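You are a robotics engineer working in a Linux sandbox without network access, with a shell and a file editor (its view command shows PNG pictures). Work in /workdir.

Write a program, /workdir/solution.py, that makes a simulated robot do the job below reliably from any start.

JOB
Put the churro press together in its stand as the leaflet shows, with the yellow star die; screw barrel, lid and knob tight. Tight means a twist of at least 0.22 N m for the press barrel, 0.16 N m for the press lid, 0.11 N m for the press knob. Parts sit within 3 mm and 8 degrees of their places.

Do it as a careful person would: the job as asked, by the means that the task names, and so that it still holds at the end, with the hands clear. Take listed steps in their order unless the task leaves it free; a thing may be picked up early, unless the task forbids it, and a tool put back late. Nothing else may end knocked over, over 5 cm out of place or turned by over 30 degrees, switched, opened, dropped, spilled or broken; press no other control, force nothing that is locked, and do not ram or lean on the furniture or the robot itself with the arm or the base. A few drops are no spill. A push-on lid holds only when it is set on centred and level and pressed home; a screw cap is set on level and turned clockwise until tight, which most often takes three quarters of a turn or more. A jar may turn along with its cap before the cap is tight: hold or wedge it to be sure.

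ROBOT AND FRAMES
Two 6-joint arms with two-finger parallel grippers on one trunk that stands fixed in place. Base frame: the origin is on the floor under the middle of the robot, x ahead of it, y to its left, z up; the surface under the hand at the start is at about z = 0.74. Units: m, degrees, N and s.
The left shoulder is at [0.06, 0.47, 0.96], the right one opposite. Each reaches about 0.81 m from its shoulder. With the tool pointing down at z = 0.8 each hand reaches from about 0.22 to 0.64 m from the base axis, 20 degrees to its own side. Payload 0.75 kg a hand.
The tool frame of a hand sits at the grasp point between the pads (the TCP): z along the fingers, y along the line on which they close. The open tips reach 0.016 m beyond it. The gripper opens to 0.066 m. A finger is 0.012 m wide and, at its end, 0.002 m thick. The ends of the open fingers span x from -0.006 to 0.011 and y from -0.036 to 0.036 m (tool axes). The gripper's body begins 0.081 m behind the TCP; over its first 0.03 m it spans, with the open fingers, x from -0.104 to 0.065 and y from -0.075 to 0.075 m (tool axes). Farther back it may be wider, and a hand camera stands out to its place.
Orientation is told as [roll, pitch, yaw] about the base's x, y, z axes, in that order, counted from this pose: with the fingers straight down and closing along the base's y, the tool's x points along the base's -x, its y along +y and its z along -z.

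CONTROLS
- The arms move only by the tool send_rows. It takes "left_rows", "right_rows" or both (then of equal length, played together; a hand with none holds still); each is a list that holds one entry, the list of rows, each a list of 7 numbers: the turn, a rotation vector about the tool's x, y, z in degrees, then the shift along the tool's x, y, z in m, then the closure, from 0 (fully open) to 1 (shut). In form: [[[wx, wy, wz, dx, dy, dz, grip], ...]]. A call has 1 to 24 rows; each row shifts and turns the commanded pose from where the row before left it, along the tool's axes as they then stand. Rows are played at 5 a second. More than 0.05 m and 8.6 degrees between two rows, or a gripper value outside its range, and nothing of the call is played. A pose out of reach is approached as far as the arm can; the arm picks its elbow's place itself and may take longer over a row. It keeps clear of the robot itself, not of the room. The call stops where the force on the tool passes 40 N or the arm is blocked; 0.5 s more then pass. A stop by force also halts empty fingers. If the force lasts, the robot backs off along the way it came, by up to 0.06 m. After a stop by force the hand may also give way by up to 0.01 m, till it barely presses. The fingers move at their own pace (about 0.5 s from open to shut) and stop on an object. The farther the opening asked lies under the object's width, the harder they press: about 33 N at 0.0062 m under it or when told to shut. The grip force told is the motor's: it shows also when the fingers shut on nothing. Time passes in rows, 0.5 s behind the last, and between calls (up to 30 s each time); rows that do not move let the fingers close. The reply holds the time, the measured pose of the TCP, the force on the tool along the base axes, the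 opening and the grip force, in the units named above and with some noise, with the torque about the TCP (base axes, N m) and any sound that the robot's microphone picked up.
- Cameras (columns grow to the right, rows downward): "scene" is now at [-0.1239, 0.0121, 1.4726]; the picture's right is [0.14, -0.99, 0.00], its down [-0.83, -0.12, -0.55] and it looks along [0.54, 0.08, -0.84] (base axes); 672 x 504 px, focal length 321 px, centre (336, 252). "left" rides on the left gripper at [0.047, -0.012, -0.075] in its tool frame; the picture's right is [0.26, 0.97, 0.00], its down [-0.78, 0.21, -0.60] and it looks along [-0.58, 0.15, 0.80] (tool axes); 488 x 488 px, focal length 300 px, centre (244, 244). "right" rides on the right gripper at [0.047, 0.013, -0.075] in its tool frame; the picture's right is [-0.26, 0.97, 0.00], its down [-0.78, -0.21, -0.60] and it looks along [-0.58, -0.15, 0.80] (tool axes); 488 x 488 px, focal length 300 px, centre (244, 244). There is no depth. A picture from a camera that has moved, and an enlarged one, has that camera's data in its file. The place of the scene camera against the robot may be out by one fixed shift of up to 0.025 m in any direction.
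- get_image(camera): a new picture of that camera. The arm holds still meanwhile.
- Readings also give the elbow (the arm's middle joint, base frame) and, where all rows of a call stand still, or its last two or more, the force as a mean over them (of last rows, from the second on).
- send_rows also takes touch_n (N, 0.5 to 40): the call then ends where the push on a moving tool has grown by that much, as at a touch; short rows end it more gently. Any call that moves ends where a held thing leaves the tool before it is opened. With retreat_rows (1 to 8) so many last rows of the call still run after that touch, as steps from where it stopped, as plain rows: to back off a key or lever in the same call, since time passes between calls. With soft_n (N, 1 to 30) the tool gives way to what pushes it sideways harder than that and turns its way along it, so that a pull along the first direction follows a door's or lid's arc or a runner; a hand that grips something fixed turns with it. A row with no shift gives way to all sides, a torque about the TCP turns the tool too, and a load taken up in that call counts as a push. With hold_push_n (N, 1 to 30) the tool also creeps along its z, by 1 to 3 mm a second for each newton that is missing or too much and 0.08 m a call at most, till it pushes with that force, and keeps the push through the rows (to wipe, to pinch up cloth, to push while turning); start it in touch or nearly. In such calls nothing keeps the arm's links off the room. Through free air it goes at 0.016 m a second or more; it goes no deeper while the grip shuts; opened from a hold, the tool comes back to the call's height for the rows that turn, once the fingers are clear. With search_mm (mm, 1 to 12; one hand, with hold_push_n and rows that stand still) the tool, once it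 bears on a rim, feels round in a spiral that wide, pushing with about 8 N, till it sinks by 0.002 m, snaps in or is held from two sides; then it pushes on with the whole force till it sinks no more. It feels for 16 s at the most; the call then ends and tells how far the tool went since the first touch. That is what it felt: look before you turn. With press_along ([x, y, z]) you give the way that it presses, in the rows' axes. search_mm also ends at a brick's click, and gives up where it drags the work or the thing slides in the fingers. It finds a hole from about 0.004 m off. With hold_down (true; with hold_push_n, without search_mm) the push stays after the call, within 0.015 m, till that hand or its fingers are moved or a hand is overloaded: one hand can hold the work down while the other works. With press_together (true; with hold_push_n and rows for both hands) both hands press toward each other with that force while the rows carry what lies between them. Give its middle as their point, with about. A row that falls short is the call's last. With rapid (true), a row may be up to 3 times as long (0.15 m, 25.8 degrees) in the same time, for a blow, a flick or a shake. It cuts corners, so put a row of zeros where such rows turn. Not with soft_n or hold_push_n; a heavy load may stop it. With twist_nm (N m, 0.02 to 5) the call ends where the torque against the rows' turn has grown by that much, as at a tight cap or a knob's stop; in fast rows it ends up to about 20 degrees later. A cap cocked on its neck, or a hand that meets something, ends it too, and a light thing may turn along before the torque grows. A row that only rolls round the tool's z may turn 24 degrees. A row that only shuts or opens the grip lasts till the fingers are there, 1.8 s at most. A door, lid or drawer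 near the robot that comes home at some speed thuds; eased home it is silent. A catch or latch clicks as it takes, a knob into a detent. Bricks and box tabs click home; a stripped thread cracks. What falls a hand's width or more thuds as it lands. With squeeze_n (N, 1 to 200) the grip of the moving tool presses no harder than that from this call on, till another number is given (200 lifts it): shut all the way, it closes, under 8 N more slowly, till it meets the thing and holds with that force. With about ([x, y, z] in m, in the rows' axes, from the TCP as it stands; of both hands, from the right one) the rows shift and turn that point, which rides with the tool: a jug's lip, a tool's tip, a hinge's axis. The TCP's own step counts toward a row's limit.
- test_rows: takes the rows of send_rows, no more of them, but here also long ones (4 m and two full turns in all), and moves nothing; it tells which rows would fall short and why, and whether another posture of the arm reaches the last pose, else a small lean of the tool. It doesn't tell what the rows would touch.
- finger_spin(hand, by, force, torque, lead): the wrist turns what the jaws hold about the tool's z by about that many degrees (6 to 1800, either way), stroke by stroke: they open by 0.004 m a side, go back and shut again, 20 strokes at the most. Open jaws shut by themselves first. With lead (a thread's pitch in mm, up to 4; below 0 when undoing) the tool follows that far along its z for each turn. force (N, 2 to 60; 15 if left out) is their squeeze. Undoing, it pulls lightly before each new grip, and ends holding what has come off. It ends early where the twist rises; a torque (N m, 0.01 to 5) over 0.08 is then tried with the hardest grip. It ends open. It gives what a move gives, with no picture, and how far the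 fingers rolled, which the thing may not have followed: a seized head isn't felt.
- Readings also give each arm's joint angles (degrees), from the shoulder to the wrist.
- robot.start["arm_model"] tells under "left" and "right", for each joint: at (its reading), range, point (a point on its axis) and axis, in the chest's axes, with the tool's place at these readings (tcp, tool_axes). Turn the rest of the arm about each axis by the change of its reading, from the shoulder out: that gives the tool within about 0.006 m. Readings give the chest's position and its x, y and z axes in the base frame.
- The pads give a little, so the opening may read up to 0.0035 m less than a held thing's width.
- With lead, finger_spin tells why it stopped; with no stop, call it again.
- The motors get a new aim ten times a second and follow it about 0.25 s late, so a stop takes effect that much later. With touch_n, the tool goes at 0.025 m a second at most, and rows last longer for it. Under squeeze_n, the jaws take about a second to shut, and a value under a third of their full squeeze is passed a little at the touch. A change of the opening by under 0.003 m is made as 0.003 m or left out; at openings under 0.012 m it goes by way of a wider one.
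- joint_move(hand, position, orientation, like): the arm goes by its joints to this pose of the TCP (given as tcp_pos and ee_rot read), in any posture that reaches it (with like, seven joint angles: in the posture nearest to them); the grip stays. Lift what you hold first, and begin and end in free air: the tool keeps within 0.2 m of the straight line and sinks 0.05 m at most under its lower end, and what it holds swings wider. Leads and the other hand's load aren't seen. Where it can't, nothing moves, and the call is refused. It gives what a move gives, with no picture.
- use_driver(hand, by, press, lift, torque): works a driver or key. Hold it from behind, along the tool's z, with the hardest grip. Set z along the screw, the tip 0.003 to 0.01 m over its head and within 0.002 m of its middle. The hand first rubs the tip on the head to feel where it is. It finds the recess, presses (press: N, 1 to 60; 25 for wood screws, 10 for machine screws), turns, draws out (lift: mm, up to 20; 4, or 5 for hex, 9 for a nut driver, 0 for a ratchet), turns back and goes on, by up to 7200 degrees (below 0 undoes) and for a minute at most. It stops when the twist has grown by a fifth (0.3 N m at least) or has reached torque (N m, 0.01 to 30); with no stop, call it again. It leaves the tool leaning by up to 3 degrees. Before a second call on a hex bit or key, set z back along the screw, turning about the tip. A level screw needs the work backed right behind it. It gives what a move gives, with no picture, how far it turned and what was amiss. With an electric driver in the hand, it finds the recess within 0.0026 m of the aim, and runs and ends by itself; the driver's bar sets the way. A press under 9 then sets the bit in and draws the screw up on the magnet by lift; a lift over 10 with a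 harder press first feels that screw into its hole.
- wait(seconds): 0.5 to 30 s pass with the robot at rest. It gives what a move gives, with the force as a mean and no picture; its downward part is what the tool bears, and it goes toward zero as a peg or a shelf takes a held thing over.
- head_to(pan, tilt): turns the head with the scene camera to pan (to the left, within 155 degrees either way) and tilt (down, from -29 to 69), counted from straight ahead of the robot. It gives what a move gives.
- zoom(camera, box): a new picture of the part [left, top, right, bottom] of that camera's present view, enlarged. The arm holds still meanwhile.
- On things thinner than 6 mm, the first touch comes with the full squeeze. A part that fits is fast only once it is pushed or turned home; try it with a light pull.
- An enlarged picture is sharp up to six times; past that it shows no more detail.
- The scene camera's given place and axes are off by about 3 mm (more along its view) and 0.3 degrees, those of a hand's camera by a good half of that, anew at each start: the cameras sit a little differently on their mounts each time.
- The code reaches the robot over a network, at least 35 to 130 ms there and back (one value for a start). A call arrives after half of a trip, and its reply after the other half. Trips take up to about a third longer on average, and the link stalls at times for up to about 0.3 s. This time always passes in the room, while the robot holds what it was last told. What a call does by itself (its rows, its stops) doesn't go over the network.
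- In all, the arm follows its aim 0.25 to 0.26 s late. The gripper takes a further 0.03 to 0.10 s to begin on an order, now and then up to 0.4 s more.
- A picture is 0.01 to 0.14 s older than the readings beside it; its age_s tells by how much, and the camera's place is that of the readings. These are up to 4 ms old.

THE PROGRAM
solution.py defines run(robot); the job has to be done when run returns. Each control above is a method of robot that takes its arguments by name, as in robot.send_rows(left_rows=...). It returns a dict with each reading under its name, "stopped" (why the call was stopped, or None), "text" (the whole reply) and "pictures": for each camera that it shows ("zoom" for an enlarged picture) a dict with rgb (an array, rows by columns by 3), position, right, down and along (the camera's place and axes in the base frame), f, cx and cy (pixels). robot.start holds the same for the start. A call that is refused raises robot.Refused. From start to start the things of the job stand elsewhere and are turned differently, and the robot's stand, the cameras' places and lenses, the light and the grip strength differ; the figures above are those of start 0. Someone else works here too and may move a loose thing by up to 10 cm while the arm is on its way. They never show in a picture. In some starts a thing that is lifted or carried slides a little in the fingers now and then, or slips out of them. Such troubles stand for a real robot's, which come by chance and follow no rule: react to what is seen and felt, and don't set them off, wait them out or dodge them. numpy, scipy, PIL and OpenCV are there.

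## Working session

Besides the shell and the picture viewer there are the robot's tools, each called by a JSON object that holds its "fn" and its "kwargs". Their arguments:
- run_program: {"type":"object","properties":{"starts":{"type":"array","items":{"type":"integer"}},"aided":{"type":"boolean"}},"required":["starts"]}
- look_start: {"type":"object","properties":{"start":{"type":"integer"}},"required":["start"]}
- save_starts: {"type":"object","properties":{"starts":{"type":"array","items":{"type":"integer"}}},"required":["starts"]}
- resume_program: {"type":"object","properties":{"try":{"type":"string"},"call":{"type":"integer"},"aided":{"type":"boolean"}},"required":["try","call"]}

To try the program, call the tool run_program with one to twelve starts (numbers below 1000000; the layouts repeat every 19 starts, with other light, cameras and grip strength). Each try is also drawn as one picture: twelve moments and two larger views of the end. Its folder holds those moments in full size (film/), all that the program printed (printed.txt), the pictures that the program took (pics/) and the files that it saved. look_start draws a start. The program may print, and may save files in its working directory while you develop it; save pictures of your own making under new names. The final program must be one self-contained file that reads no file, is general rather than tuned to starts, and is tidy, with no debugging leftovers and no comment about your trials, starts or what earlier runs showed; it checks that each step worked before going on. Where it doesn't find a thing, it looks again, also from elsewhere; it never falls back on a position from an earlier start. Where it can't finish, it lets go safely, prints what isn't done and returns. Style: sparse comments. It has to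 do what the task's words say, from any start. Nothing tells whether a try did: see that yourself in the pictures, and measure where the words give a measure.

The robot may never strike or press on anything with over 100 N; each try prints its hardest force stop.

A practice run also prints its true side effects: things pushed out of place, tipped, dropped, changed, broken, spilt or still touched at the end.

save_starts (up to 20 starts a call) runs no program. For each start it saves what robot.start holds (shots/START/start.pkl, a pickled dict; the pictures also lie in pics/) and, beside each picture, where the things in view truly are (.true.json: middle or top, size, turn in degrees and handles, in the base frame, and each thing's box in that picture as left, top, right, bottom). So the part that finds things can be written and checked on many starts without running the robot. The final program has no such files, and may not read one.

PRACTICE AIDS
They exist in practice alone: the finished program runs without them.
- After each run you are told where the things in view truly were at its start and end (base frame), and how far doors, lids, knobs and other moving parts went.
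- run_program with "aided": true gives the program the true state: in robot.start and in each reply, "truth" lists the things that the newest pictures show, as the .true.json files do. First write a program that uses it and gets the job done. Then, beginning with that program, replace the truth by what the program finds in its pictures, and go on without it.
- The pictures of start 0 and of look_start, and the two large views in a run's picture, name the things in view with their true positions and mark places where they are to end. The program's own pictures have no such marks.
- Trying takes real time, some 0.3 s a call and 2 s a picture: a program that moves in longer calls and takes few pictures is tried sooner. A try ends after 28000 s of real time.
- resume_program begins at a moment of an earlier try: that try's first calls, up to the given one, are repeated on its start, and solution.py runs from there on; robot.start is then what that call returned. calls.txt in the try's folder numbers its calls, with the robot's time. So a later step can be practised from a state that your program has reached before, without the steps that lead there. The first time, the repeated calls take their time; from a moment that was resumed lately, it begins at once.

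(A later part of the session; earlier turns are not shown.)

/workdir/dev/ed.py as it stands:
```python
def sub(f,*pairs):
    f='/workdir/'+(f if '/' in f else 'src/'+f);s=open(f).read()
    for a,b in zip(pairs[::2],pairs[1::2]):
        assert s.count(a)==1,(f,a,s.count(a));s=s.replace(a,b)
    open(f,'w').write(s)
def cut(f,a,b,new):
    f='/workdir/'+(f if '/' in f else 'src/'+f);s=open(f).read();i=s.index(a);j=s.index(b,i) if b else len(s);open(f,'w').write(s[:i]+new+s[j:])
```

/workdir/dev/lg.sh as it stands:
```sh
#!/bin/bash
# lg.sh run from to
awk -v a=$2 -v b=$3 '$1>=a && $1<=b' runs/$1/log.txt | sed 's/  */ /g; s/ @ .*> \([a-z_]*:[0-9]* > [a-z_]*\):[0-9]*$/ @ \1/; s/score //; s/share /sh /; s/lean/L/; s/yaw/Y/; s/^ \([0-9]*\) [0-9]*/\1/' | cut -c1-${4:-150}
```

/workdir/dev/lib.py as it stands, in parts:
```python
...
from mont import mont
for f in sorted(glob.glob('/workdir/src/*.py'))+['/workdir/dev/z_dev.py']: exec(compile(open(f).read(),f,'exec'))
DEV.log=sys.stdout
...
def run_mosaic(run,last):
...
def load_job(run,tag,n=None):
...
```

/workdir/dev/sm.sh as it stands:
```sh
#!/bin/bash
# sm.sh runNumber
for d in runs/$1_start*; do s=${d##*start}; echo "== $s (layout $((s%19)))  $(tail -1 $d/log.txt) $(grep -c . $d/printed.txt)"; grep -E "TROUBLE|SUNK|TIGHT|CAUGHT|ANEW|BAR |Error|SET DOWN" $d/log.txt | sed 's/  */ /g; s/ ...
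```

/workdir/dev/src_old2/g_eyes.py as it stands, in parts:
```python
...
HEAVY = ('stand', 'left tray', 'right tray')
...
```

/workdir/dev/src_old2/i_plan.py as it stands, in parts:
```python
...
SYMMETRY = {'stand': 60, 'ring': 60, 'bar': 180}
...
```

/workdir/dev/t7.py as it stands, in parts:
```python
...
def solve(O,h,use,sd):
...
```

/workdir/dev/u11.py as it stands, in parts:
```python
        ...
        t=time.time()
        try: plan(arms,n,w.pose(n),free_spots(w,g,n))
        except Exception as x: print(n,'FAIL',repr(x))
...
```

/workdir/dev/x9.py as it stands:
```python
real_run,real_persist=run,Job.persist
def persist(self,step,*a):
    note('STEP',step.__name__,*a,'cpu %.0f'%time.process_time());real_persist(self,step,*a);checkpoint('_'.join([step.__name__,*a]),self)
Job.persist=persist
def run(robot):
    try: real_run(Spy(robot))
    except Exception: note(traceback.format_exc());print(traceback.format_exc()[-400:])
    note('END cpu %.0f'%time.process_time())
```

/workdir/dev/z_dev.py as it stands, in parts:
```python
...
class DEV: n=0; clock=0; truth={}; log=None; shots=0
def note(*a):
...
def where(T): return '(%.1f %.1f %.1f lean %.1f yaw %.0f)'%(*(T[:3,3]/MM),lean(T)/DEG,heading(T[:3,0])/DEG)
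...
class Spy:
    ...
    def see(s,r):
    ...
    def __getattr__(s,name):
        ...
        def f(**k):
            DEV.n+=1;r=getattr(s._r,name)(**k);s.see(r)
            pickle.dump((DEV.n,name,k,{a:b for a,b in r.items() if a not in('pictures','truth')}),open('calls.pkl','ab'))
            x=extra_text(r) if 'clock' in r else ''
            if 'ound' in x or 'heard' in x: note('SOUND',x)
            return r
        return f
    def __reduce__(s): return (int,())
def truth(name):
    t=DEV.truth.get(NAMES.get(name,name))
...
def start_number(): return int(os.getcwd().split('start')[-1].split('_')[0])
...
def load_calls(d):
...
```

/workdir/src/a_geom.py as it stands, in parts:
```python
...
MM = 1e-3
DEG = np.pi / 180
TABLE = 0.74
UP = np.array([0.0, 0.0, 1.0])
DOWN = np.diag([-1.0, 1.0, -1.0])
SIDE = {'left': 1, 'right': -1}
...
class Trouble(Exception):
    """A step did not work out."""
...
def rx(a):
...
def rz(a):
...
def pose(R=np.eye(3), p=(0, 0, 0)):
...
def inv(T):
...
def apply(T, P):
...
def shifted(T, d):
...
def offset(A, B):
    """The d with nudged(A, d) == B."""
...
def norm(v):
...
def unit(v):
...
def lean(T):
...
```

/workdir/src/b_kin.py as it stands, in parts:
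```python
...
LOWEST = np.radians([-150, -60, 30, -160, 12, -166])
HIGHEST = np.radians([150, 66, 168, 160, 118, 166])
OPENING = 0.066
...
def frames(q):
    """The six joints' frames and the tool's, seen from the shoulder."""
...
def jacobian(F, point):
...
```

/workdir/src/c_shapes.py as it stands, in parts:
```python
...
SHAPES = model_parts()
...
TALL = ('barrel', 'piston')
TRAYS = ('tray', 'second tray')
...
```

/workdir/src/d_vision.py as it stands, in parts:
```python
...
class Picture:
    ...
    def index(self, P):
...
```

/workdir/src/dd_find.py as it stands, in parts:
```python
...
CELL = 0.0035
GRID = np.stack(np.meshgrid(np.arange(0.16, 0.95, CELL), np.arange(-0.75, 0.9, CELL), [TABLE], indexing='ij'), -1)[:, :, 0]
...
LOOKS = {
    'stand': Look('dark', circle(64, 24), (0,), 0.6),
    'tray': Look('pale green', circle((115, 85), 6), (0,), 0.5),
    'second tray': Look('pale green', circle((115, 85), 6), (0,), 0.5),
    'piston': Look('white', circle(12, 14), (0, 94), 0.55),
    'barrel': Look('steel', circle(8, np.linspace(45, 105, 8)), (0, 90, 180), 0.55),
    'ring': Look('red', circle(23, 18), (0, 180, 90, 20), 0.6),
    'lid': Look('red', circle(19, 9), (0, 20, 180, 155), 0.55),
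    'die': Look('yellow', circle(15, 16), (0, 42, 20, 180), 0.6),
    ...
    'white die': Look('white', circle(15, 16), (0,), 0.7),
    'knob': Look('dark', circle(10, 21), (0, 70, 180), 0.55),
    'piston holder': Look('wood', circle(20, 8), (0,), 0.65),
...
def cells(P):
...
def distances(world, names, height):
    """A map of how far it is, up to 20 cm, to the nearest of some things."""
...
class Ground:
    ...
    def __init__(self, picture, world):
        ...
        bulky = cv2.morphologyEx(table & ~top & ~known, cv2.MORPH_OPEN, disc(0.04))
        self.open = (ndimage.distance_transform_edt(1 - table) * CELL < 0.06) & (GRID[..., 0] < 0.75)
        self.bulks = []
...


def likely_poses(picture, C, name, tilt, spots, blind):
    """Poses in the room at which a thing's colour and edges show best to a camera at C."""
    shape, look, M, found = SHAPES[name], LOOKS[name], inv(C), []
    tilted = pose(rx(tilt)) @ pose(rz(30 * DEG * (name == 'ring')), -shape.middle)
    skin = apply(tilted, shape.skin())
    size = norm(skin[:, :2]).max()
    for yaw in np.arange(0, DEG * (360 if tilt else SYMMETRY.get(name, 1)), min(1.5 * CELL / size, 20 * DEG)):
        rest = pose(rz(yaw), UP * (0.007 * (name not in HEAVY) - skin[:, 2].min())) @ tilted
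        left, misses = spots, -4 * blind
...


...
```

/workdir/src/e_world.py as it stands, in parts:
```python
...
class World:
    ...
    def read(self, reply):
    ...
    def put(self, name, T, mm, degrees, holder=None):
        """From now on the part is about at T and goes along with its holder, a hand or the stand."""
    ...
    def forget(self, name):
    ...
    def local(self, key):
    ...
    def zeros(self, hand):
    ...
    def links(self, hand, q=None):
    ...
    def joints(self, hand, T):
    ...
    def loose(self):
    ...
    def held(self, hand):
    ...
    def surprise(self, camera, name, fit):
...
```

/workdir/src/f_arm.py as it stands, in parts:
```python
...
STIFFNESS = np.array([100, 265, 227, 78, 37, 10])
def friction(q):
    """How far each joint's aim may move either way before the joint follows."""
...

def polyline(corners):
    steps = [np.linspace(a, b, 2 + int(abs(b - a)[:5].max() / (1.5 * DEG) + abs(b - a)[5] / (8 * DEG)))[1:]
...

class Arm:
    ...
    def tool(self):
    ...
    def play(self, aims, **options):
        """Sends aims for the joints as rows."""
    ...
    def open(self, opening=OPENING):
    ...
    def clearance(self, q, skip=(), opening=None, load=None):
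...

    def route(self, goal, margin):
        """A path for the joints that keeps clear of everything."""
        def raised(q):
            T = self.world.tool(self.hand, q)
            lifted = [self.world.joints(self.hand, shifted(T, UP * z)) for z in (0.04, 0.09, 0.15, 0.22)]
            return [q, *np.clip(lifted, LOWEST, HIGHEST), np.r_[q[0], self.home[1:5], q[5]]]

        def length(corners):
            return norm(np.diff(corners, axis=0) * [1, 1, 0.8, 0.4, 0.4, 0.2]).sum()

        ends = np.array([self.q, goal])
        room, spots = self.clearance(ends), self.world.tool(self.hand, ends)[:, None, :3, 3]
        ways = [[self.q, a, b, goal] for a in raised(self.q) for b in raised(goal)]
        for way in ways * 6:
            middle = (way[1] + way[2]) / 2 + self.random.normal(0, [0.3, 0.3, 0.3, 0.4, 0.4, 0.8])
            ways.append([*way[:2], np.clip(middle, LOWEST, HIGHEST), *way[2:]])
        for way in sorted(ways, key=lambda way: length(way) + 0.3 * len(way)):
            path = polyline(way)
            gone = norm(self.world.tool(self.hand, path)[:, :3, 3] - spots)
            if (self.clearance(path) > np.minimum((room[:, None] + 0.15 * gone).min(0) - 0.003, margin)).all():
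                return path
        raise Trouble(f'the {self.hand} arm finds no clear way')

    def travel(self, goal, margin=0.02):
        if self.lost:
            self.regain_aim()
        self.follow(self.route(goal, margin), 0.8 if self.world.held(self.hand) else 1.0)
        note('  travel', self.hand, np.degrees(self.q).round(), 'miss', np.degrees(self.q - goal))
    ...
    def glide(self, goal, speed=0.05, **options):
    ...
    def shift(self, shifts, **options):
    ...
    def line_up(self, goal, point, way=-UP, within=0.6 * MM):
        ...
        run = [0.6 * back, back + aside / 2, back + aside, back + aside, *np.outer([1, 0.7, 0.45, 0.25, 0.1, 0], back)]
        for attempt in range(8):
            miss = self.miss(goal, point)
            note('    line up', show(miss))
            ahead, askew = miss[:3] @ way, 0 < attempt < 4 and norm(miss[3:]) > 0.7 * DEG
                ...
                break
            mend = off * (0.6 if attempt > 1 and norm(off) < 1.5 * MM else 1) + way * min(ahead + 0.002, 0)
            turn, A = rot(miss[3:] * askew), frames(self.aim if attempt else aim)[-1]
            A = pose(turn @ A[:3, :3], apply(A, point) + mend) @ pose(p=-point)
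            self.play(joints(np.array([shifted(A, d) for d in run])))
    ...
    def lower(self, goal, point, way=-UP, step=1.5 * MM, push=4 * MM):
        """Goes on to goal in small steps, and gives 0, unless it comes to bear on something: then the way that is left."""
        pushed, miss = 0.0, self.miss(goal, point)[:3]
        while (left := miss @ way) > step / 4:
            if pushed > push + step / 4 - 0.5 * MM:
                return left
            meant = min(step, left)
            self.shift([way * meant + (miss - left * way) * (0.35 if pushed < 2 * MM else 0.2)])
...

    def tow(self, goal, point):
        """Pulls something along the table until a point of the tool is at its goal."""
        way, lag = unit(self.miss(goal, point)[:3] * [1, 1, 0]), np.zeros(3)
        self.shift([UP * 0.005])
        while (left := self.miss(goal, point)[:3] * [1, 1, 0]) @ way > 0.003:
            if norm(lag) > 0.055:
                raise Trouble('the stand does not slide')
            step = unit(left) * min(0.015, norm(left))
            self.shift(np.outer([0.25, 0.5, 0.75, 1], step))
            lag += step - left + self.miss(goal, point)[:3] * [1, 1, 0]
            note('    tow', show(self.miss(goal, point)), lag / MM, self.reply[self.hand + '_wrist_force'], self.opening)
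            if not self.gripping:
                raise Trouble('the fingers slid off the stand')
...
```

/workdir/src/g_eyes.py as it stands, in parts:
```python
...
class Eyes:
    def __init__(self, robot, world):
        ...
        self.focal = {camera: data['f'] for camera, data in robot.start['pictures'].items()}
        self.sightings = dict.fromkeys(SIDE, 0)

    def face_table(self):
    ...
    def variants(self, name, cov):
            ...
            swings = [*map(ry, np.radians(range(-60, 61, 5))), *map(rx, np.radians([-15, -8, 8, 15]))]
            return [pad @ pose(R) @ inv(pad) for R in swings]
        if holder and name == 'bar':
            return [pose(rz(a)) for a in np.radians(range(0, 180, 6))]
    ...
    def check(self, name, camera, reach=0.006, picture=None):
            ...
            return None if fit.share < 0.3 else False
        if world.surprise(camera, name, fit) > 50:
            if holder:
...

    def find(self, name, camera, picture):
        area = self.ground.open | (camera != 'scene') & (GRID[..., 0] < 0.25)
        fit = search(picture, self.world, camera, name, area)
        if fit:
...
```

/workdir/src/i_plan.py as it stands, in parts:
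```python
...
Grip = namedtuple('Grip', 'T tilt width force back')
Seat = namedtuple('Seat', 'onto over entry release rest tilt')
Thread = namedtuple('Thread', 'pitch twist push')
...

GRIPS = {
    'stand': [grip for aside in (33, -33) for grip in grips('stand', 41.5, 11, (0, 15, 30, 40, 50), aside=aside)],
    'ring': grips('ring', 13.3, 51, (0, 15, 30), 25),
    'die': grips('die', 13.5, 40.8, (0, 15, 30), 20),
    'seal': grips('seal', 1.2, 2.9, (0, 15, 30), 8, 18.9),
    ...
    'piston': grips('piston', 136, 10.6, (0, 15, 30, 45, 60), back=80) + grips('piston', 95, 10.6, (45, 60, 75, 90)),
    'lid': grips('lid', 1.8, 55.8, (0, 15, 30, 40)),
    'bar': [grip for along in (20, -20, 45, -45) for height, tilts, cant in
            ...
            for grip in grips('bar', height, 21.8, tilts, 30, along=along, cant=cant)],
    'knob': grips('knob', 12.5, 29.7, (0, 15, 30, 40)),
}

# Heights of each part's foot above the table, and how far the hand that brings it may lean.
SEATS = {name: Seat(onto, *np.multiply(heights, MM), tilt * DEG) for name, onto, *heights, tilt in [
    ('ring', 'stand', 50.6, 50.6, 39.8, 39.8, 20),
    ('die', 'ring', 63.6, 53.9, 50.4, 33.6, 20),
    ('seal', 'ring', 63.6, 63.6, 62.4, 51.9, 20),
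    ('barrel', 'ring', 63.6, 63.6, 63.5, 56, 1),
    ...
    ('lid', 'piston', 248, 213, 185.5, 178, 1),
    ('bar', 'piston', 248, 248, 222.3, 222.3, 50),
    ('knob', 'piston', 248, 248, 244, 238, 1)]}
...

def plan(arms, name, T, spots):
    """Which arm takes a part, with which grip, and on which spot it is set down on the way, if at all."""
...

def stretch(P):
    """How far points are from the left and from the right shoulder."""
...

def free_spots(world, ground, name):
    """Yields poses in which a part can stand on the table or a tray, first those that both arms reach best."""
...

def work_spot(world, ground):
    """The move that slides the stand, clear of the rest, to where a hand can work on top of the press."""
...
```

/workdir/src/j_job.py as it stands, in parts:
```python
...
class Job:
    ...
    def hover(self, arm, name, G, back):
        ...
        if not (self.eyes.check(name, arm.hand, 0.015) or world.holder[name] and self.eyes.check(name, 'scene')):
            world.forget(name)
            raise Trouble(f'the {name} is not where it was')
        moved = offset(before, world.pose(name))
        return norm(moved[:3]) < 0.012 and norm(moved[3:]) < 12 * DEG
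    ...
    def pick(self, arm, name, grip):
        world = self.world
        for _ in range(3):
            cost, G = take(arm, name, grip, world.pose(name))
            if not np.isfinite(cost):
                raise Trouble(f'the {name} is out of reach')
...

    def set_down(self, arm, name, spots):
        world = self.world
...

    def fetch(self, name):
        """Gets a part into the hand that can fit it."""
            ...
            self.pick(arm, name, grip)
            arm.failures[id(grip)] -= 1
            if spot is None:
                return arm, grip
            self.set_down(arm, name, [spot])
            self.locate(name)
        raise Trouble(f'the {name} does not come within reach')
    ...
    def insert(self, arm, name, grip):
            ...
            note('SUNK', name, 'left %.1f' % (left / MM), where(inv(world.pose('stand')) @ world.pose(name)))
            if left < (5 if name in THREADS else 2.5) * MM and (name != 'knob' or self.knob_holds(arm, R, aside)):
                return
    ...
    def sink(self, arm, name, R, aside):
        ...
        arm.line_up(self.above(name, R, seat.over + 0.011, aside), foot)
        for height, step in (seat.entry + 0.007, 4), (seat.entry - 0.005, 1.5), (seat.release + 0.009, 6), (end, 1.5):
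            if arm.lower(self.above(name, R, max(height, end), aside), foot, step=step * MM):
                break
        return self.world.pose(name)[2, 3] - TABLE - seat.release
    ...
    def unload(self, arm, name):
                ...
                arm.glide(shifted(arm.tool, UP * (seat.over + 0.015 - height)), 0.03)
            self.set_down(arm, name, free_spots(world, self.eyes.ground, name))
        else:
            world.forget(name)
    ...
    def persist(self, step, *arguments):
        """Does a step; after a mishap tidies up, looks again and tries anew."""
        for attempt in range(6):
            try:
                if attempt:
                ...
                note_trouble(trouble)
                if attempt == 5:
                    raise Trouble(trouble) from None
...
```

```bash
cd /workdir && dev/lg.sh 028_start86 547 555 130 | grep -v "see "; dev/lg.sh 028_start86 719 800 130 | grep -E "bar|lower" | grep -v "see bar scene" | head -42
```

```text
548 travel left [-66. 47. 66. 2. 67. -4.] miss [-0.18 1.01 -0.75 0.17 -0.09 -0.22]
549 PICK lid (282.8 -12.5 746.0 L 0.0 Y -0) TRUE@549 [0.284, -0.012, 0.757] y-90 t0
551 line up [ 0.79 0.78 6.09 -0.41 -0.13 0.02]
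552 line up [ 2.85 -4.84 13.19 -1.42 -0.54 0.52]
553 line up [ 0.55 -0.32 4.48 -0.53 -0.32 0.03]
554 lower [ 0.14 0.30 -11.42 -0.44 -0.27 0.03] pushed 3.4 [-0.2, 2.0, 4.0]
555 lower [ 0.04 1.87 -9.73 0.04 -0.12 0.01] pushed 4.7 [1.6, -3.9, 5.0]
555 TROUBLE something is in the way of the left hand @ take_hold:1532 > seize
719 PLAN bar left tilt 45 cost 4.7 (direct 4.7, first 1.7 last 0.1) False
723 see bar left 0.80 sh 0.74 chi 1.7 [ 0.04 0.08 -0.25 0.20 -0.29 -0.07] (224.5 17.3 739.7 L 0.4 Y 91)
723 PICK bar (224.5 17.2 739.9 L 0.1 Y 91) TRUE@723 [0.226, 0.018, 0.748] y-89 t0
728 lower [-0.59 0.49 -5.22 0.18 -0.01 -0.12] pushed 0.0 [2.5, -4.0, 4.2]
729 lower [-0.50 0.17 -2.12 0.08 -0.00 -0.23] pushed 0.0 [2.0, -3.8, 5.4]
730 lower [-0.41 0.07 -1.32 0.07 -0.00 -0.24] pushed 1.1 [0.8, 3.9, 8.0]
731 lower [-0.51 0.27 -1.22 0.08 -0.00 -0.24] pushed 2.4 [4.6, -5.6, 10.9]
732 lower [-0.54 0.48 -1.21 0.17 0.10 -0.24] pushed 3.7 [2.6, -2.5, 10.8]
733 lower [-0.56 0.90 -1.22 0.27 0.10 -0.34] pushed 5.0 [1.3, 1.1, 12.3]
734 CLOSED bar 27.4 32.9 [-1.55 1.52 -3.13 0.48 0.10 -0.05]
734 TROUBLE the fingers missed the bar @ take_hold:1532 > seize
747 PLAN bar left tilt 45 cost 4.9 (direct 4.9, first 1.8 last 0.1) False
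751 see bar left 0.86 sh 0.97 chi 89.8 [-1.91 -0.37 0.24 -0.09 -0.14 -0.16] (222.5 16.8 740.1 L 0.3 Y 91)
751 PICK bar (222.5 16.8 740.1 L 0.2 Y 91) TRUE@751 [0.224, 0.018, 0.748] y-89 t0
756 lower [-0.10 -0.18 -3.85 -0.28 0.09 0.48] pushed 0.0 [-1.4, 3.6, 3.5]
757 lower [ 0.07 0.52 -1.05 -0.29 0.09 0.37] pushed 0.0 [0.2, 2.3, 6.5]
758 lower [-0.05 0.93 -1.05 -0.19 0.19 0.37] pushed 1.0 [2.2, -3.9, 5.6]
759 lower [-0.07 1.05 -0.95 -0.09 0.19 0.37] pushed 1.9 [5.7, -8.7, 7.8]
760 lower [-0.07 1.15 -0.85 -0.09 0.19 0.37] pushed 2.7 [3.9, -6.8, 9.3]
761 lower [-0.96 1.25 -3.64 0.01 0.29 0.26] pushed 1.4 [6.8, -12.3, 11.0]
762 lower [-0.97 1.27 -3.65 0.11 0.29 0.25] pushed 2.9 [6.7, -12.7, 12.3]
763 CLOSED bar 27.4 32.8 [-1.02 1.51 -2.55 0.30 0.39 0.14]
763 TROUBLE the fingers missed the bar @ take_hold:1532 > seize
776 PLAN bar left tilt 45 cost 5.0 (direct 5.0, first 2.4 last 0.1) False
780 see bar left 0.81 sh 1.00 chi 71.2 [-2.13 -0.15 0.44 0.17 -0.33 0.10] (220.0 17.0 740.0 L 0.6 Y 91)
780 PICK bar (219.9 17.0 740.0 L 0.5 Y 91) TRUE@780 [0.222, 0.017, 0.748] y-89 t0
787 lower [-1.34 -0.92 -6.54 0.13 0.22 0.08] pushed 0.0 [1.9, -3.9, 3.9]
788 lower [-0.38 -1.62 -3.04 0.12 0.23 -0.04] pushed 0.0 [2.6, -3.1, 5.0]
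789 lower [ 0.53 -2.37 0.76 -0.09 0.14 0.05] pushed 0.0 [-0.2, 2.9, 4.9]
790 lower [ 1.42 -2.52 1.24 -0.40 -0.05 0.14] pushed 0.0 [-5.5, 14.2, 4.0]
791 CLOSED bar 22.9 33.6 [ 1.73 -2.31 1.33 -0.40 -0.15 0.04]
793 see bar left 0.82 sh 0.59 chi 203.3 [-2.17 -0.81 1.78 0.00 15.74 0.21] (216.7 15.0 779.0 L 15.2 Y 91)
793 in hand bar 21.1 (23.2 0.3 -19.6 L 0.6 Y -180) TRUE@793 [0.22, 0.016, 0.787] y-89 t17
```

```bash
cd /workdir && grep -h -E " TOW " runs/028_start*/log.txt | cut -c1-80; dev/lg.sh 028_start59 128 146 130 | grep -E "CLOSED|tow|travel"; for s in 58 72 76 71; do grep -h " tow " runs/028_start$s/log.txt | head -3| sed 's/.*\] \[\(.*\)\] 0.*/\1/' | tr '\n' '|'; echo; done
```

```text
  71   165 TOW left tilt 15 cost 0.9 [-178.03   55.25    0.  ]
  67   143 TOW right tilt 15 cost 1.7 [-201.29  -29.57    0.  ]
  96   180 TOW right tilt 15 cost 1.6 [-199.31  -27.93    0.  ]
 124   215 TOW right tilt 15 cost 1.5 [-196.98  -26.02    0.  ]
  71   151 TOW right tilt 0 cost 0.4 [-47.99 -35.05  -0.  ]
  83   183 TOW left tilt 0 cost 0.3 [-58.45   9.25  -0.  ]
  68   138 TOW left tilt 0 cost 0.2 [-86.78  33.27  -0.  ]
  73   165 TOW right tilt 15 cost 1.4 [-191.61  -35.73    0.  ]
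  70   158 TOW left tilt 40 cost 2.3 [-222.76  -56.28   -0.  ]
  82   163 TOW left tilt 15 cost 0.5 [-180.94   27.76   -0.  ]
  70   154 TOW left tilt 15 cost 0.4 [-206.65   32.59   -0.01]
136 CLOSED stand 8.3 30.9 [-1.53 -0.58 -0.06 0.10 0.13 -0.05]
138 tow [-193.36 -22.90 -0.02 -0.38 0.77 0.62] [-9.71 1.71 0. ] [31.3, 23.7, -0.9] 0.0083
139 tow [-181.89 -17.16 0.45 -0.21 0.85 1.08] [-13.13 5.68 0. ] [31.2, 20.8, -0.7] 0.0083
140 tow [-170.21 -13.11 0.53 0.05 0.95 1.25] [-16.39 8.33 0. ] [29.4, 18.1, -1.9] 0.0083
141 tow [-156.61 -10.90 0.69 0.12 0.98 1.52] [-17.74 9.39 0. ] [29.5, 17.5, -2.1] 0.0083
142 tow [-142.59 -9.59 0.86 0.19 1.02 1.50] [-18.69 9.65 0. ] [27.1, 14.5, -2.0] 0.0083
143 tow [-127.81 -8.17 0.94 0.27 0.74 1.50] [-18.88 10.07 0. ] [27.3, 13.5, -1.9] 0.0083
144 tow [-113.11 -7.38 1.00 0.30 0.86 1.50] [-19.15 9.9 0. ] [26.2, 12.0, -2.7] 0.0083
145 tow [-98.16 -7.09 0.97 0.31 0.77 1.46] [-19.16 9.21 0. ] [24.5, 10.6, -2.5] 0.0083
146 tow [-82.42 -7.01 0.82 0.28 0.76 1.34] [-18.38 8.21 0. ] [22.6, 11.8, -4.1] 0.0083
28.2, -22.7, -1.0|27.3, -19.8, -0.9|27.9, -19.6, -1.3|
33.9, -19.5, -3.9|34.8, -15.4, -3.5|33.6, -11.9, -3.2|
30.6, -18.9, -2.5|30.0, -16.1, -3.5|28.9, -13.0, -2.6|
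27.2, 24.3, -2.2|27.4, 21.0, -2.8|26.6, 17.4, -2.1|
```

```bash
cd /workdir && cat > dev/u17.py <<'EOF'
exec(open('/workdir/dev/lib.py').read())
import re
def reading(w,hand,q,way,F0=11):
    F=w.links(hand,q);J=jacobian(F,F[-1,:3,3]);dq=np.linalg.solve(J,np.r_[way,0,0,0])
    return -F0*way-np.linalg.solve(J.T,STIFFNESS*friction(q)*np.sign(dq))[:3]
for s in (59,72,58,76,71,60,66):
    r='028_start%d'%s;j=load_job(r,'prepare');w=j.world;C={c[0]:c for c in load_calls('/workdir/runs/'+r)}
    L=open(f'runs/{r}/log.txt').read().split('\n');hand=[l for l in L if ' TOW ' in l][-1].split()[3];ns=[int(l.split()[0]) for l in L if ' tow ' in l]
    mv=work_spot(w,j.eyes.ground);S=w.pose('stand');opts=[]
    for a in j.arms:
        for g in GRIPS['stand']:
            for G in turns('stand')@g.T:
                c,_=easiest(a,np.array([[S@G,backed(S@G,g.back),shifted(S,mv)@G]]),['stand'],g.width)
                if np.isfinite(c):
                    q=w.joints(a.hand,S@G);opts.append((round(norm(reading(w,a.hand,q,unit(mv)))),a.hand[0],round(g.tilt/DEG),round(float(1-unit((S@G@[*PAD,1]-S[:,3])[:2])@unit(mv[:2])),1),round(float(c),1),round(q[2]/DEG)))
    print(s,sorted(o for o in opts if o[3]<1.3)[:7])
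    for n in (ns[1],ns[-2]):
        w.read(C[n][3]);print('   ',np.degrees(w.q[hand]).round(),C[n][3][hand+'_wrist_force'],reading(w,hand,w.q[hand],unit(mv)))
EOF
export OPENBLAS_NUM_THREADS=1; python3 dev/u17.py
```

```text
59 [(46, 'r', 15, 0.3, 1.2, 53), (46, 'r', 15, 0.8, 1.3, 53), (46, 'r', 15, 0.8, 2.0, 53), (51, 'l', 15, 0.0, 1.8, 46), (51, 'l', 15, 1.2, 1.8, 46), (51, 'l', 15, 1.2, 1.9, 46), (51, 'r', 15, 0.0, 1.6, 48)]
    [ 44.  50.  62.  16.  63. -74.] [31.2, 20.8, -0.7] [33.03 22.13 -6.97]
    [ 59.  30. 102.  19.  41. -65.] [20.9, 14.5, -4.1] [20.22 15.94 -8.4 ]
72 [(46, 'l', 50, 0.2, 1.3, 52), (46, 'l', 50, 0.2, 1.4, 52), (49, 'l', 40, 0.2, 1.4, 49), (49, 'l', 40, 0.2, 1.4, 49), (55, 'l', 30, 0.2, 1.8, 44), (55, 'l', 30, 0.2, 1.8, 44), (56, 'r', 15, 0.2, 1.9, 44)]
    [-36.  57.  57. -44.  62. -87.] [34.8, -15.4, -3.5] [ 37.78 -16.45  -9.06]
    [-58.  39.  93. -57.  35. -85.] [20.1, -3.3, -5.1] [ 20.94 -12.57  -9.54]
58 [(37, 'l', 15, 0.2, 0.5, 68), (37, 'l', 15, 0.8, 0.6, 68), (37, 'l', 15, 0.8, 0.7, 68), (42, 'l', 30, 0.1, 0.5, 62), (42, 'l', 30, 0.1, 0.6, 62), (42, 'l', 40, 0.1, 0.7, 62), (42, 'l', 40, 0.1, 0.7, 62)]
    [-44.  46.  70. -15.  61.  87.] [27.3, -19.8, -0.9] [ 29.81 -21.01  -7.16]
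    [-55.  27. 107. -18.  42.  83.] [19.6, -12.4, -6.7] [ 20.6  -15.99  -8.58]
76 [(31, 'l', 40, 1.2, 2.7, 93), (31, 'l', 50, 0.0, 4.4, 91), (31, 'l', 50, 0.0, 4.7, 91), (32, 'l', 30, 1.2, 1.0, 85), (32, 'l', 40, 0.0, 1.4, 87), (32, 'l', 40, 0.0, 1.5, 87), (34, 'l', 30, 0.0, 1.2, 80)]
    [-39.  44.  74. -11.  54.  50.] [30.0, -16.1, -3.5] [ 30.11 -16.87  -7.41]
    [-54.  24. 114. -12.  34.  38.] [19.1, -10.6, -9.6] [ 20.39 -13.4   -9.21]
71 [(42, 'r', 15, 0.2, 0.9, 58), (42, 'r', 15, 0.9, 1.0, 58), (42, 'r', 15, 0.9, 1.5, 58), (43, 'l', 50, 0.2, 2.8, 57), (43, 'l', 50, 0.2, 2.8, 57), (44, 'l', 40, 0.2, 1.2, 55), (44, 'l', 40, 0.2, 1.2, 55)]
    [ 50.  48.  66.   5.  50. -13.] [27.4, 21.0, -2.8] [28.87 22.68 -7.28]
    [ 65.  31. 100.  -1.  34.   6.] [17.5, 10.2, -3.6] [18.92 17.37 -8.41]
60 [(24, 'l', 40, 0.3, 1.5, 103), (24, 'l', 40, 0.3, 1.5, 103), (25, 'l', 30, 0.3, 0.6, 97), (25, 'l', 30, 0.3, 0.7, 97), (28, 'l', 15, 0.3, 0.2, 84), (28, 'l', 15, 0.3, 0.4, 84), (28, 'r', 40, 0.3, 3.6, 110)]
    [ 61.  36.  88.   1.  53. -87.] [20.4, 25.2, -3.2] [18.18 24.75 -7.79]
    [ 63.  33.  95.   1.  50. -84.] [19.5, 22.6, -2.6] [16.95 23.57 -8.07]
66 [(27, 'l', 40, 0.7, 1.1, 110), (28, 'l', 30, 0.7, 0.7, 105), (30, 'l', 15, 0.3, 0.3, 95), (30, 'l', 15, 0.7, 0.2, 95), (30, 'l', 15, 0.7, 0.5, 95), (31, 'l', 15, 0.0, 0.2, 90), (31, 'l', 15, 0.0, 0.2, 90)]
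    [-50.  34.  93.   4.  52.  72.] [22.7, -18.4, 0.1] [ 23.11 -17.8   -7.92]
    [-54.  27. 106.   4.  47.  66.] [21.7, -16.4, -0.3] [ 20.63 -16.76  -8.46]
```

```bash
cd /workdir && cp -r src dev/src_old6 && cat > /tmp/e4.py <<'EOF'
exec(open('/workdir/dev/ed.py').read())
# ---- arm
cut('f_arm.py',"    def route(self","    def travel(self",'''    def route(self, goal, margin):
        """A path for the joints that keeps clear of everything, by the margin if it can."""
        world, ends = self.world, np.array([self.q, goal])
        room, spots = self.clearance(ends), world.tool(self.hand, ends)[:, None, :3, 3]

        def exits(q, slant):
            T, way = world.tool(self.hand, q), UP + slant * np.r_[self.random.normal(size=2), 0]
            lifted = [world.joints(self.hand, shifted(T, way * z)) for z in (0.04, 0.09, 0.15, 0.22)]
            return [q, *np.clip(lifted, LOWEST, HIGHEST), np.r_[q[0], self.home[1:5], q[5]]]

        def length(corners):
            return norm(np.diff(corners, axis=0) * [1, 1, 0.8, 0.4, 0.4, 0.2]).sum() + 0.3 * len(corners)

        for share, slant in (1, 0), (0.6, 0), *3 * [(0.6, 0.4)], (0.3, 0), *6 * [(0.3, 0.5)]:
            ways = [[self.q, a, b, goal] for a in exits(self.q, slant) for b in exits(goal, slant)]
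            for way in ways * (1 if slant else 4):
                middle = (way[1] + way[2]) / 2 + self.random.normal(0, [0.3, 0.3, 0.3, 0.4, 0.4, 0.8])
                ways.append([*way[:2], np.clip(middle, LOWEST, HIGHEST), *way[2:]])
            for path in map(polyline, sorted(ways, key=length)):
                gone = norm(world.tool(self.hand, path)[:, :3, 3] - spots)
                needed = np.minimum((room[:, None] + 0.15 * share * gone).min(0) - 0.003, share * margin)
                if (self.clearance(path) > needed).all():
                    note_route(share, slant)
                    return path
        raise Trouble(f'the {self.hand} arm finds no clear way')

''')
sub('f_arm.py',"""        for attempt in range(8):
            miss = self.miss(goal, point)
""","""        overrun = 0.5 * max(jacobian(F, F[-1, :3, 3])[:3] @ (aim - self.aim) @ way, 0)
        for attempt in range(8):
            miss = self.miss(goal, point)
""","""            mend = off * (0.6 if attempt > 1 and norm(off) < 1.5 * MM else 1) + way * min(ahead + 0.002, 0)
""","""            mend = off * (0.6 if attempt > 1 and norm(off) < 1.5 * MM else 1)
            mend += way * min(ahead + 0.002 - overrun * (attempt == 0), 0)
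""",
"""        pushed, miss = 0.0, self.miss(goal, point)[:3]
        while (left := miss @ way) > step / 4:
            if pushed > push + step / 4 - 0.5 * MM:
                return left
""","""        pushed, miss, free = 0.0, self.miss(goal, point)[:3], 0.0
        while (left := miss @ way) > step / 4:
            load = -way @ self.force
            free = min(free, load) if pushed else load
            if pushed > push + step / 4 + (-0.5 * MM if load > free + 2.5 else 5 * MM):
                return left
""")
cut('f_arm.py',"    def tow(self","            lag += step",'''    def tow(self, goal, point):
        """Pulls something along the table until a point of the tool is at its goal."""
        way, lag = unit(self.miss(goal, point)[:3] * [1, 1, 0]), np.zeros(3)
        self.shift([UP * 0.005])
        path = [self.aim]
        while (left := self.miss(goal, point)[:3] * [1, 1, 0]) @ way > 0.003:
            if norm(lag) > 0.055:
                raise Trouble('the stand does not slide')
            step = unit(left) * min(0.015, norm(left))
            path = joints(np.array([shifted(frames(path[-1])[-1], t * step) for t in np.linspace(0, 1, 6)]))
            self.play(by_turns(path) if self.q[2] < 75 * DEG else path[1:])
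''')
sub('f_arm.py',"def polyline(corners):",'''def by_turns(path):
    """Aims that work shoulder and elbow in turn and ease the other, since at full stretch their friction adds up."""
    aims = []
    for before, after in zip(path, path[1:]):
        ease = np.sign(after - before) * friction(after)
        for joint, q in (2, before), (2, before), (1, after), (1, after):
            aims.append(np.where(np.arange(6) == joint, q - ease, after))
    return aims


def polyline(corners):''')
sub('dev/z_dev.py',"CAND=[]","def note_route(share,slant):\n    if share<1: note('  ROUTE relaxed',share,slant)\nCAND=[]")
# ---- finding
sub('dd_find.py',"(0, 90, 180), 0.55)","(0, 90, 180, 78, 102), 0.55)","(0, 70, 180), 0.55)","(0, 70, 95, 180), 0.55)",
"(0, 20, 180, 155), 0.55)","(0, 20, 180, 155, 90), 0.55)","(0, 94), 0.55)","(0, 94, 85), 0.55)",
"self.open = (ndimage.distance_transform_edt(1 - table) * CELL < 0.06) & (GRID[..., 0] < 0.75)",
"self.open = (ndimage.maximum_filter1d(table, int(0.12 / CELL), 0) > 0) & (GRID[..., 0] < 0.75)",
"""    shape, look, M, found = SHAPES[name], LOOKS[name], inv(C), []
    tilted = pose(rx(tilt)) @ pose(rz(30 * DEG * (name == 'ring')), -shape.middle)
    skin = apply(tilted, shape.skin())
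    size = norm(skin[:, :2]).max()
""","""    shape, look, M, found, tilted = SHAPES[name], LOOKS[name], inv(C), [], resting(name, tilt)
    size = norm(apply(tilted, shape.skin())[:, :2]).max()
""","rest = pose(rz(yaw), UP * (0.007 * (name not in HEAVY) - skin[:, 2].min())) @ tilted","rest = pose(rz(yaw), UP * 0.007 * (name not in HEAVY)) @ tilted",
"def likely_poses(",'''def resting(name, tilt):
    """The pose of a thing that lies at this tilt with its middle over the origin."""
    T = pose(rx(tilt)) @ pose(rz(30 * DEG * (name == 'ring')), -SHAPES[name].middle)
    return shifted(T, -UP * apply(T, SHAPES[name].skin())[:, 2].min())


def likely_poses(''')
sub('g_eyes.py',"""            return [pad @ pose(R) @ inv(pad) for R in swings]
""","""            slides = [pose(p=self.world.pose(name)[2, :3] * z * MM) for z in (3, -3, -6, -10)]
            return [pad @ pose(R) @ inv(pad) for R in swings] + slides
""","        if world.surprise(camera, name, fit) > 50:","        if world.surprise(camera, name, fit) > (25 if holder in SIDE and name in TALL else 50):",
"""        area = self.ground.open | (camera != 'scene') & (GRID[..., 0] < 0.25)
""","""        if camera == 'scene':
            area = self.ground.open & (self.vain[name] < 2)
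        else:
            area = self.ground.open | self.ground.open.any(0) & (GRID[..., 0] < 0.25)
""","        self.sightings = dict.fromkeys(SIDE, 0)\n","        self.sightings, self.vain = dict.fromkeys(SIDE, 0), dict.fromkeys(LOOKS, 0)\n",
"    def find(self",'''    def lose(self, name):
        """Notes where a thing was sought in vain, lest something that only looks like it mislead again."""
        self.vain[name] += distances(self.world, [name], 0.01) < 0.01
        self.world.forget(name)

    def find(self''')
# ---- planning
sub('i_plan.py',"grips('ring', 13.3, 51, (0, 15, 30), 25)","grips('ring', 13.3, 51, (0, 15, 30, 45), 25) + grips('ring', 10.5, 51, (135,), 25)",
"grips('die', 13.5, 40.8, (0, 15, 30), 20)","grips('die', 13.5, 40.8, (0, 15, 30), 20) + grips('die', 8, 40.8, (45, 135), 20)",
"grips('lid', 1.8, 55.8, (0, 15, 30, 40))","grips('lid', 1.8, 55.8, (0, 15, 30, 40)) + grips('lid', 6.5, 55.8, (135,))",
"grips('knob', 12.5, 29.7, (0, 15, 30, 40))","grips('knob', 12.5, 29.7, (0, 15, 30, 45)) + grips('knob', 14.3, 29.7, (135,))",
"# Heights of each part's foot","# The tilt at which a part is laid on its side, half way through turning it over.\nSIDEWAYS = {'ring': 90, 'die': 82, 'lid': 90, 'knob': 88}\n\n# Heights of each part's foot")
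cut('i_plan.py',"def plan(arms","def stretch(",'''def plan(arms, ground, name):
    """Which arm takes a part, with which grip, and on which spot it is set down to be gripped anew, if at all."""
    world, ways = arms[0].world, [(arm, grip) for arm in arms for grip in GRIPS[name]]
    first = np.array([take(arm, name, grip, world.pose(name))[0] + arm.failures[id(grip)] ** 3 for arm, grip in ways])
    last = np.array([fit_in(arm, name, inv(grip.T), grip.width)[0] + 3 * (grip.tilt / SEATS[name].tilt) ** 2
                     if grip.tilt < SEATS[name].tilt else np.inf for arm, grip in ways])
    spots, there, onward = [None], np.zeros((0, len(ways))), last[None]
    for tilt, detour in (0, 5), (SIDEWAYS.get(name, 0), 50):
        if (first + onward).min() > first.min() + last.min() + detour:
            more = free_spots(world, ground, name, tilt * DEG)
            there = np.vstack([there, *([take(arm, name, grip, spot)[0] for arm, grip in ways] for spot in more)])
            spots += more
            for _ in range(3):
                onward = np.vstack([last, there + 4 + (there + onward.min(0)).min(1, keepdims=True)])
    spot, best = np.unravel_index((first + onward).argmin(), onward.shape)
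    note('PLAN', name, ways[best][0].hand, 'tilt %.0f cost %.1f (direct %.1f, first %.1f last %.1f)' % (ways[best][1].tilt / DEG, (first + onward).min(), (first + last).min(), first.min(), last.min()), spot and where(spots[spot]))
    if not np.isfinite(first[best] + onward[spot, best]):
        raise Trouble(f'no arm can bring the {name}')
    return *ways[best], spots[spot]


''')
cut('i_plan.py',"def free_spots","def work_spot",'''def free_spots(world, ground, name, tilt):
    """Poses in which a part can rest at this tilt on the table or a tray, where both arms reach best."""
    others, rest = [other for other in world.loose() if other not in (name, *TRAYS)], resting(name, tilt)
    on_tray = distances(world, set(TRAYS) & set(world.holder), 0.002) < 0
    room = np.minimum(ground.room - 0.006, distances(world, others, 0.01) - 0.015)
    cost = np.where((room > min(SHAPES[name].radius, 0.025)) & (ground.inset > 0.05), stretch(GRID).max(0), np.inf)
    yaws, spots = np.radians(range(0, 360, 45) if tilt else range(0, SYMMETRY.get(name, 1), 30)), []
    while np.isfinite(cost.min()) and len(spots) < 20 + 8 * len(yaws):
        cell = np.unravel_index(cost.argmin(), cost.shape)
        cost[norm(GRID - GRID[cell]) < 0.035] = np.inf
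        options = [pose(rz(yaw), GRID[cell] + UP * 0.006 * on_tray[cell]) @ rest for yaw in yaws]
        spots += [T for T in options if room[cells(apply(T, SHAPES[name].skin()))].min() > -CELL]
    return spots


''')
# ---- job
sub('j_job.py',"""            world.forget(name)
            raise Trouble(f'the {name} is not where it was')
        moved""","""            self.eyes.lose(name)
            raise Trouble(f'the {name} is not where it was')
        moved""",
"""        world = self.world
        for _ in range(4):
            arm, grip, spot = plan(self.arms, name, world.pose(name), free_spots(world, self.eyes.ground, name))
""","""        for _ in range(5):
            arm, grip, spot = plan(self.arms, self.eyes.ground, name)
""","            arm.failures[id(grip)] -= 1\n","            for each in self.arms:\n                each.failures.clear()\n",
"            self.set_down(arm, name, [spot])\n","            self.set_down(arm, name, spot)\n",
"            self.set_down(arm, name, free_spots(world, self.eyes.ground, name))\n","            self.set_down(arm, name)\n",
"if left < (5 if name in THREADS else 2.5) * MM and","if left < leeway_of(name) and",
"""        for height, step in (seat.entry + 0.007, 4), (seat.entry - 0.005, 1.5), (seat.release + 0.009, 6), (end, 1.5):
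            if arm.lower(self.above(name, R, max(height, end), aside), foot, step=step * MM):
""","""        for height, step, push in ((seat.entry + 0.007, 4, 4), (seat.entry - 0.005, 1.5, 4),
                                   (seat.release + 0.009, 6, 14 if name == 'piston' else 4), (end, 1.5, 4)):
            if arm.lower(self.above(name, R, max(height, end), aside), foot, step=step * MM, push=push * MM):
""","if left < leeway_of(name) and","if left < seat.short and",
"for attempt in range(6):\n            try","for attempt in range(8):\n            try","if attempt == 5:","if attempt == 7:")
cut('j_job.py',"    def set_down","    def fetch",'''    def set_down(self, arm, name, wish=None):
        """Sets a held part down, if it can on the spot wished for."""
        world, back = self.world, GRIPS[name][0].back + 0.02 * (name == 'barrel')
        spots = [] if wish is None else [wish]
        for tilt in {0, SIDEWAYS.get(name, 90 * (name in TALL))}:
            spots += free_spots(world, self.eyes.ground, name, tilt * DEG)
        for attempt in range(6):
            inside = world.local(name)
            ways = [take(arm, name, Grip(inv(inside), 0, arm.opening, 0, back), spot) for spot in spots]
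            costs = [cost + (spot is not wish) * (8 + 5 * lean(spot)) for (cost, _), spot in zip(ways, spots)]
            if not np.isfinite(costs).any():
                break
            best = np.argmin(costs)
            spot = spots[best] @ ways[best][1] @ inside
            arm.travel(world.joints(arm.hand, shifted(spot, UP * 0.035) @ inv(inside)))
            self.eyes.check(name, arm.hand if name in TALL else 'scene')
            unsure = 0 if self.seen_in_hand(arm, name) else 0.01
            if norm(offset(inside, world.local(name))[3:]) > (3 + 2 * attempt) * DEG:
                continue
            goal, foot = spot @ inv(world.local(name)), world.local(name)[:3, 3]
            arm.line_up(shifted(goal, UP * (0.011 + unsure)), foot, within=2 * MM)
            left = arm.lower(shifted(goal, -UP * (0.005 + unsure)), foot, push=2 * MM)
            note('LANDED %.1f' % (left / MM - 5))
            if left < 0.01 + 0.002 * attempt + 2 * unsure:
                world.put(name, pose(spot[:3, :3], [*world.pose(name)[:2, 3], spot[2, 3]]), [2, 2, 0.5], [0.5, 0.5, 3])
                self.let_go(arm, back)
                note('SET DOWN', name, where(world.pose(name)), truth(name))
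                return
            arm.glide(shifted(arm.tool, UP * 0.025))
            spots.pop(best)
        raise Trouble(f'there is no room to set the {name} down')

''')
sub('i_plan.py',"'onto over entry release rest tilt'","'onto over entry release rest short tilt'",
"39.8, 39.8, 20)","39.8, 39.8, 2.5, 20)","33.6, 20)","33.6, 2.5, 20)","51.9, 20)","51.9, 2.5, 20)","56, 1)","56, 5, 1)","52, 80)","52, 10, 80)","178, 1)","178, 5, 1)","222.3, 222.3, 50)","222.3, 222.3, 2.5, 50)","238, 1)","238, 5, 1)",
"# Heights of each part's foot above the table, and how far the hand that brings it may lean.","# Heights of each part's foot above the table, by how much it may stop short, and how far the hand may lean.")
EOF
python3 /tmp/e4.py; python3 dev/build.py x9.py; export OPENBLAS_NUM_THREADS=1; sed -i 's/plan(arms,n,w.pose(n),free_spots(w,g,n))/plan(arms,g,n)/' dev/u11.py
cat > dev/u16.py <<'EOF'
exec(open('/workdir/dev/lib.py').read())
run_,tag,n=sys.argv[1:4]
note_fit=lambda *a:0;note_survey=lambda *a:0
j=load_job(run_,tag,int(n));j.eyes.vain=dict.fromkeys(LOOKS,0)
w=j.world;p=run_mosaic(run_,int(n));j.eyes.mosaic=lambda c:p;j.eyes.survey();g=j.eyes.ground
t=time.time();plan(j.arms,g,'lid');print(time.time()-t)
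for name,tilts in (('knob',(70,97,180)),('lid',(90,155,180)),('die',(42,180)),('ring',(90,180)),('piston',(94,)),('barrel',(90,180))):
    for other in list(SEATS)[list(SEATS).index(name):]:
        if w.holder.get(other): w.forget(other)
    for tilt in tilts:
        w.put(name,pose(rz(1),[.45,-.02,TABLE])@resting(name,tilt*DEG),1,1);t=time.time();print(tilt,end='')
        try: plan(j.arms,g,name)
        except Trouble as e: pass
        print('      %.0f s'%(time.time()-t));w.forget(name)
EOF
python3 dev/u16.py 028_start64 mount_piston 1022
```

```text
2006 lines
   0     0 PLAN lid right tilt 15 cost 11.3 (direct inf, first 0.4 last 0.7) (415.5 -1.0 740.0 lean 0.0 yaw 0)
1.594465732574463
70   0     0 PLAN knob left tilt 45 cost inf (direct inf, first inf last 0.4) 0
      0 s
97   0     0 PLAN knob right tilt 135 cost 20.9 (direct inf, first 7.0 last 0.4) (443.5 18.8 754.1 lean 88.0 yaw 180)
      5 s
180   0     0 PLAN knob right tilt 135 cost 18.9 (direct inf, first 4.0 last 0.4) (380.5 -54.7 754.1 lean 88.0 yaw 180)
      5 s
90   0     0 PLAN lid left tilt 135 cost 25.0 (direct inf, first 5.7 last 0.7) (372.9 -105.4 773.4 lean 90.0 yaw 45)
      4 s
155   0     0 PLAN lid right tilt 135 cost 17.5 (direct inf, first 3.4 last 0.7) (415.5 -11.8 767.4 lean 90.0 yaw 180)
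      4 s
180   0     0 PLAN lid right tilt 135 cost 17.7 (direct inf, first 3.5 last 0.7) (415.5 -11.8 767.4 lean 90.0 yaw 180)
      4 s
42   0     0 PLAN die right tilt 45 cost 7.4 (direct inf, first 0.9 last 0.4) (300.0 -39.5 740.0 lean 0.0 yaw 0)
      2 s
180   0     0 PLAN die right tilt 135 cost 18.0 (direct inf, first 3.8 last 0.4) (383.2 -115.7 764.5 lean 82.0 yaw -135)
      4 s
90   0     0 PLAN ring right tilt 135 cost 19.4 (direct inf, first 4.6 last 0.4) (345.5 -124.9 771.5 lean 90.0 yaw 180)
      2 s
180   0     0 PLAN ring right tilt 135 cost 18.8 (direct inf, first 4.1 last 0.4) (366.5 -37.4 765.5 lean 90.0 yaw 180)
      2 s
94   0     0 PLAN piston right tilt 75 cost 6.4 (direct 6.4, first 2.0 last 0.2) 0
      0 s
90   0     0 PLAN barrel right tilt 75 cost 17.3 (direct inf, first 1.5 last 0.2) (384.0 -148.0 746.0 lean 0.0 yaw 0)
      2 s
180   0     0 PLAN barrel left tilt 0 cost inf (direct inf, first 2.9 last 0.2) 0
      4 s
```

```bash
cd /workdir && cat > /tmp/e5.py <<'EOF'
exec(open('/workdir/dev/ed.py').read())
sub('i_plan.py',"grips('ring', 10.5, 51, (135,), 25)","grips('ring', 8, 51, ASTRAY, 25)",
"grips('die', 8, 40.8, (45, 135), 20)","grips('die', 7.7, 40.8, (45, *ASTRAY), 20)",
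"grips('lid', 6.5, 55.8, (135,))","grips('lid', 2.5, 55.8, ASTRAY)",
"grips('knob', 14.3, 29.7, (135,))","grips('knob', 13.5, 29.7, ASTRAY)",
"'knob': 88}","'knob': 88, 'barrel': 90, 'piston': 94}",
"GRIPS = {","ASTRAY = (68, 90, 112, 135)\nGRIPS = {")
sub('j_job.py',"SIDEWAYS.get(name, 90 * (name in TALL))","SIDEWAYS.get(name, 0)")
sub('dev/z_dev.py',"            DEV.n+=1;r=getattr(s._r,name)(**k);s.see(r)\n","""            DEV.n+=1
            if name=='send_rows' and DEV.drop:
                key=[a for a in k if a.endswith('_rows')][0];rows=[list(x) for x in k[key][0]];m=max(2,int(len(rows)*DEV.drop));DEV.drop=0
                rows=rows[:m];rows[-1][6]=rows[-2][6]=DEV.gape;s._r.send_rows(**{key:[rows]});DEV.n+=1
                r=dict(s._r.send_rows(**{key:[[[0,0,0,0,0,0,DEV.gape]]*2+[[0,0,0,0,0,0,1]]*5]}),stopped='DEV drop')
            else: r=getattr(s._r,name)(**k)
            s.see(r)
""","shots=0","shots=0; drop=0")
EOF
python3 /tmp/e5.py; cp dev/x9.py dev/x13.py; cat >> dev/x13.py <<'EOF'
RNG=np.random.default_rng(start_number())
DROPS=set(RNG.choice(list(SEATS),3,replace=False,p=np.array([1,1.5,1,2,2.5,2,1,2.5])/13.5))
real_travel=Arm.travel
def travel(self,*a):
    name=self.world.held(self.hand)
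    if name in DROPS:
        DROPS.remove(name);DEV.drop=RNG.uniform(.15,1);DEV.gape=max(0,1-(self.opening+.008)/OPENING);note('DROP',name,'%.2f'%DEV.drop)
    real_travel(self,*a)
Arm.travel=travel
EOF
python3 dev/build.py x13.py; export OPENBLAS_NUM_THREADS=1; python3 dev/u16.py 028_start64 mount_piston 1022 | grep -v " s$" | cut -c1-100 | grep -E "^(70|97|180|90)"; sed -i 's/"TROUBLE|SUNK/"DROP |ROUTE|TROUBLE|SUNK/' dev/sm.sh
```

```text
2022 lines
70   0     0 PLAN knob right tilt 90 cost 14.0 (direct inf, first 1.5 last 0.4) (415.5 -47.7 754.1 l
97   0     0 PLAN knob right tilt 90 cost 14.4 (direct inf, first 2.0 last 0.4) (415.5 -47.7 754.1 l
180   0     0 PLAN knob right tilt 135 cost 18.6 (direct inf, first 3.8 last 0.4) (380.5 -54.7 754.1
90   0     0 PLAN lid right tilt 90 cost 14.2 (direct inf, first 1.8 last 0.7) (380.5 -123.8 773.4 l
180   0     0 PLAN lid right tilt 135 cost 17.6 (direct inf, first 3.5 last 0.7) (415.5 -11.8 767.4 
180   0     0 PLAN die right tilt 135 cost 18.0 (direct inf, first 3.7 last 0.4) (383.2 -115.7 764.5
90   0     0 PLAN ring right tilt 90 cost 14.7 (direct inf, first 2.0 last 0.4) (366.5 -37.4 765.5 l
180   0     0 PLAN ring right tilt 135 cost 18.3 (direct inf, first 3.6 last 0.4) (366.5 -37.4 765.5
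90   0     0 PLAN barrel right tilt 75 cost 17.3 (direct inf, first 1.5 last 0.2) (384.0 -148.0 746.
180   0     0 PLAN barrel right tilt 105 cost 15.2 (direct inf, first 2.9 last 0.2) (345.5 -247.9 76
```

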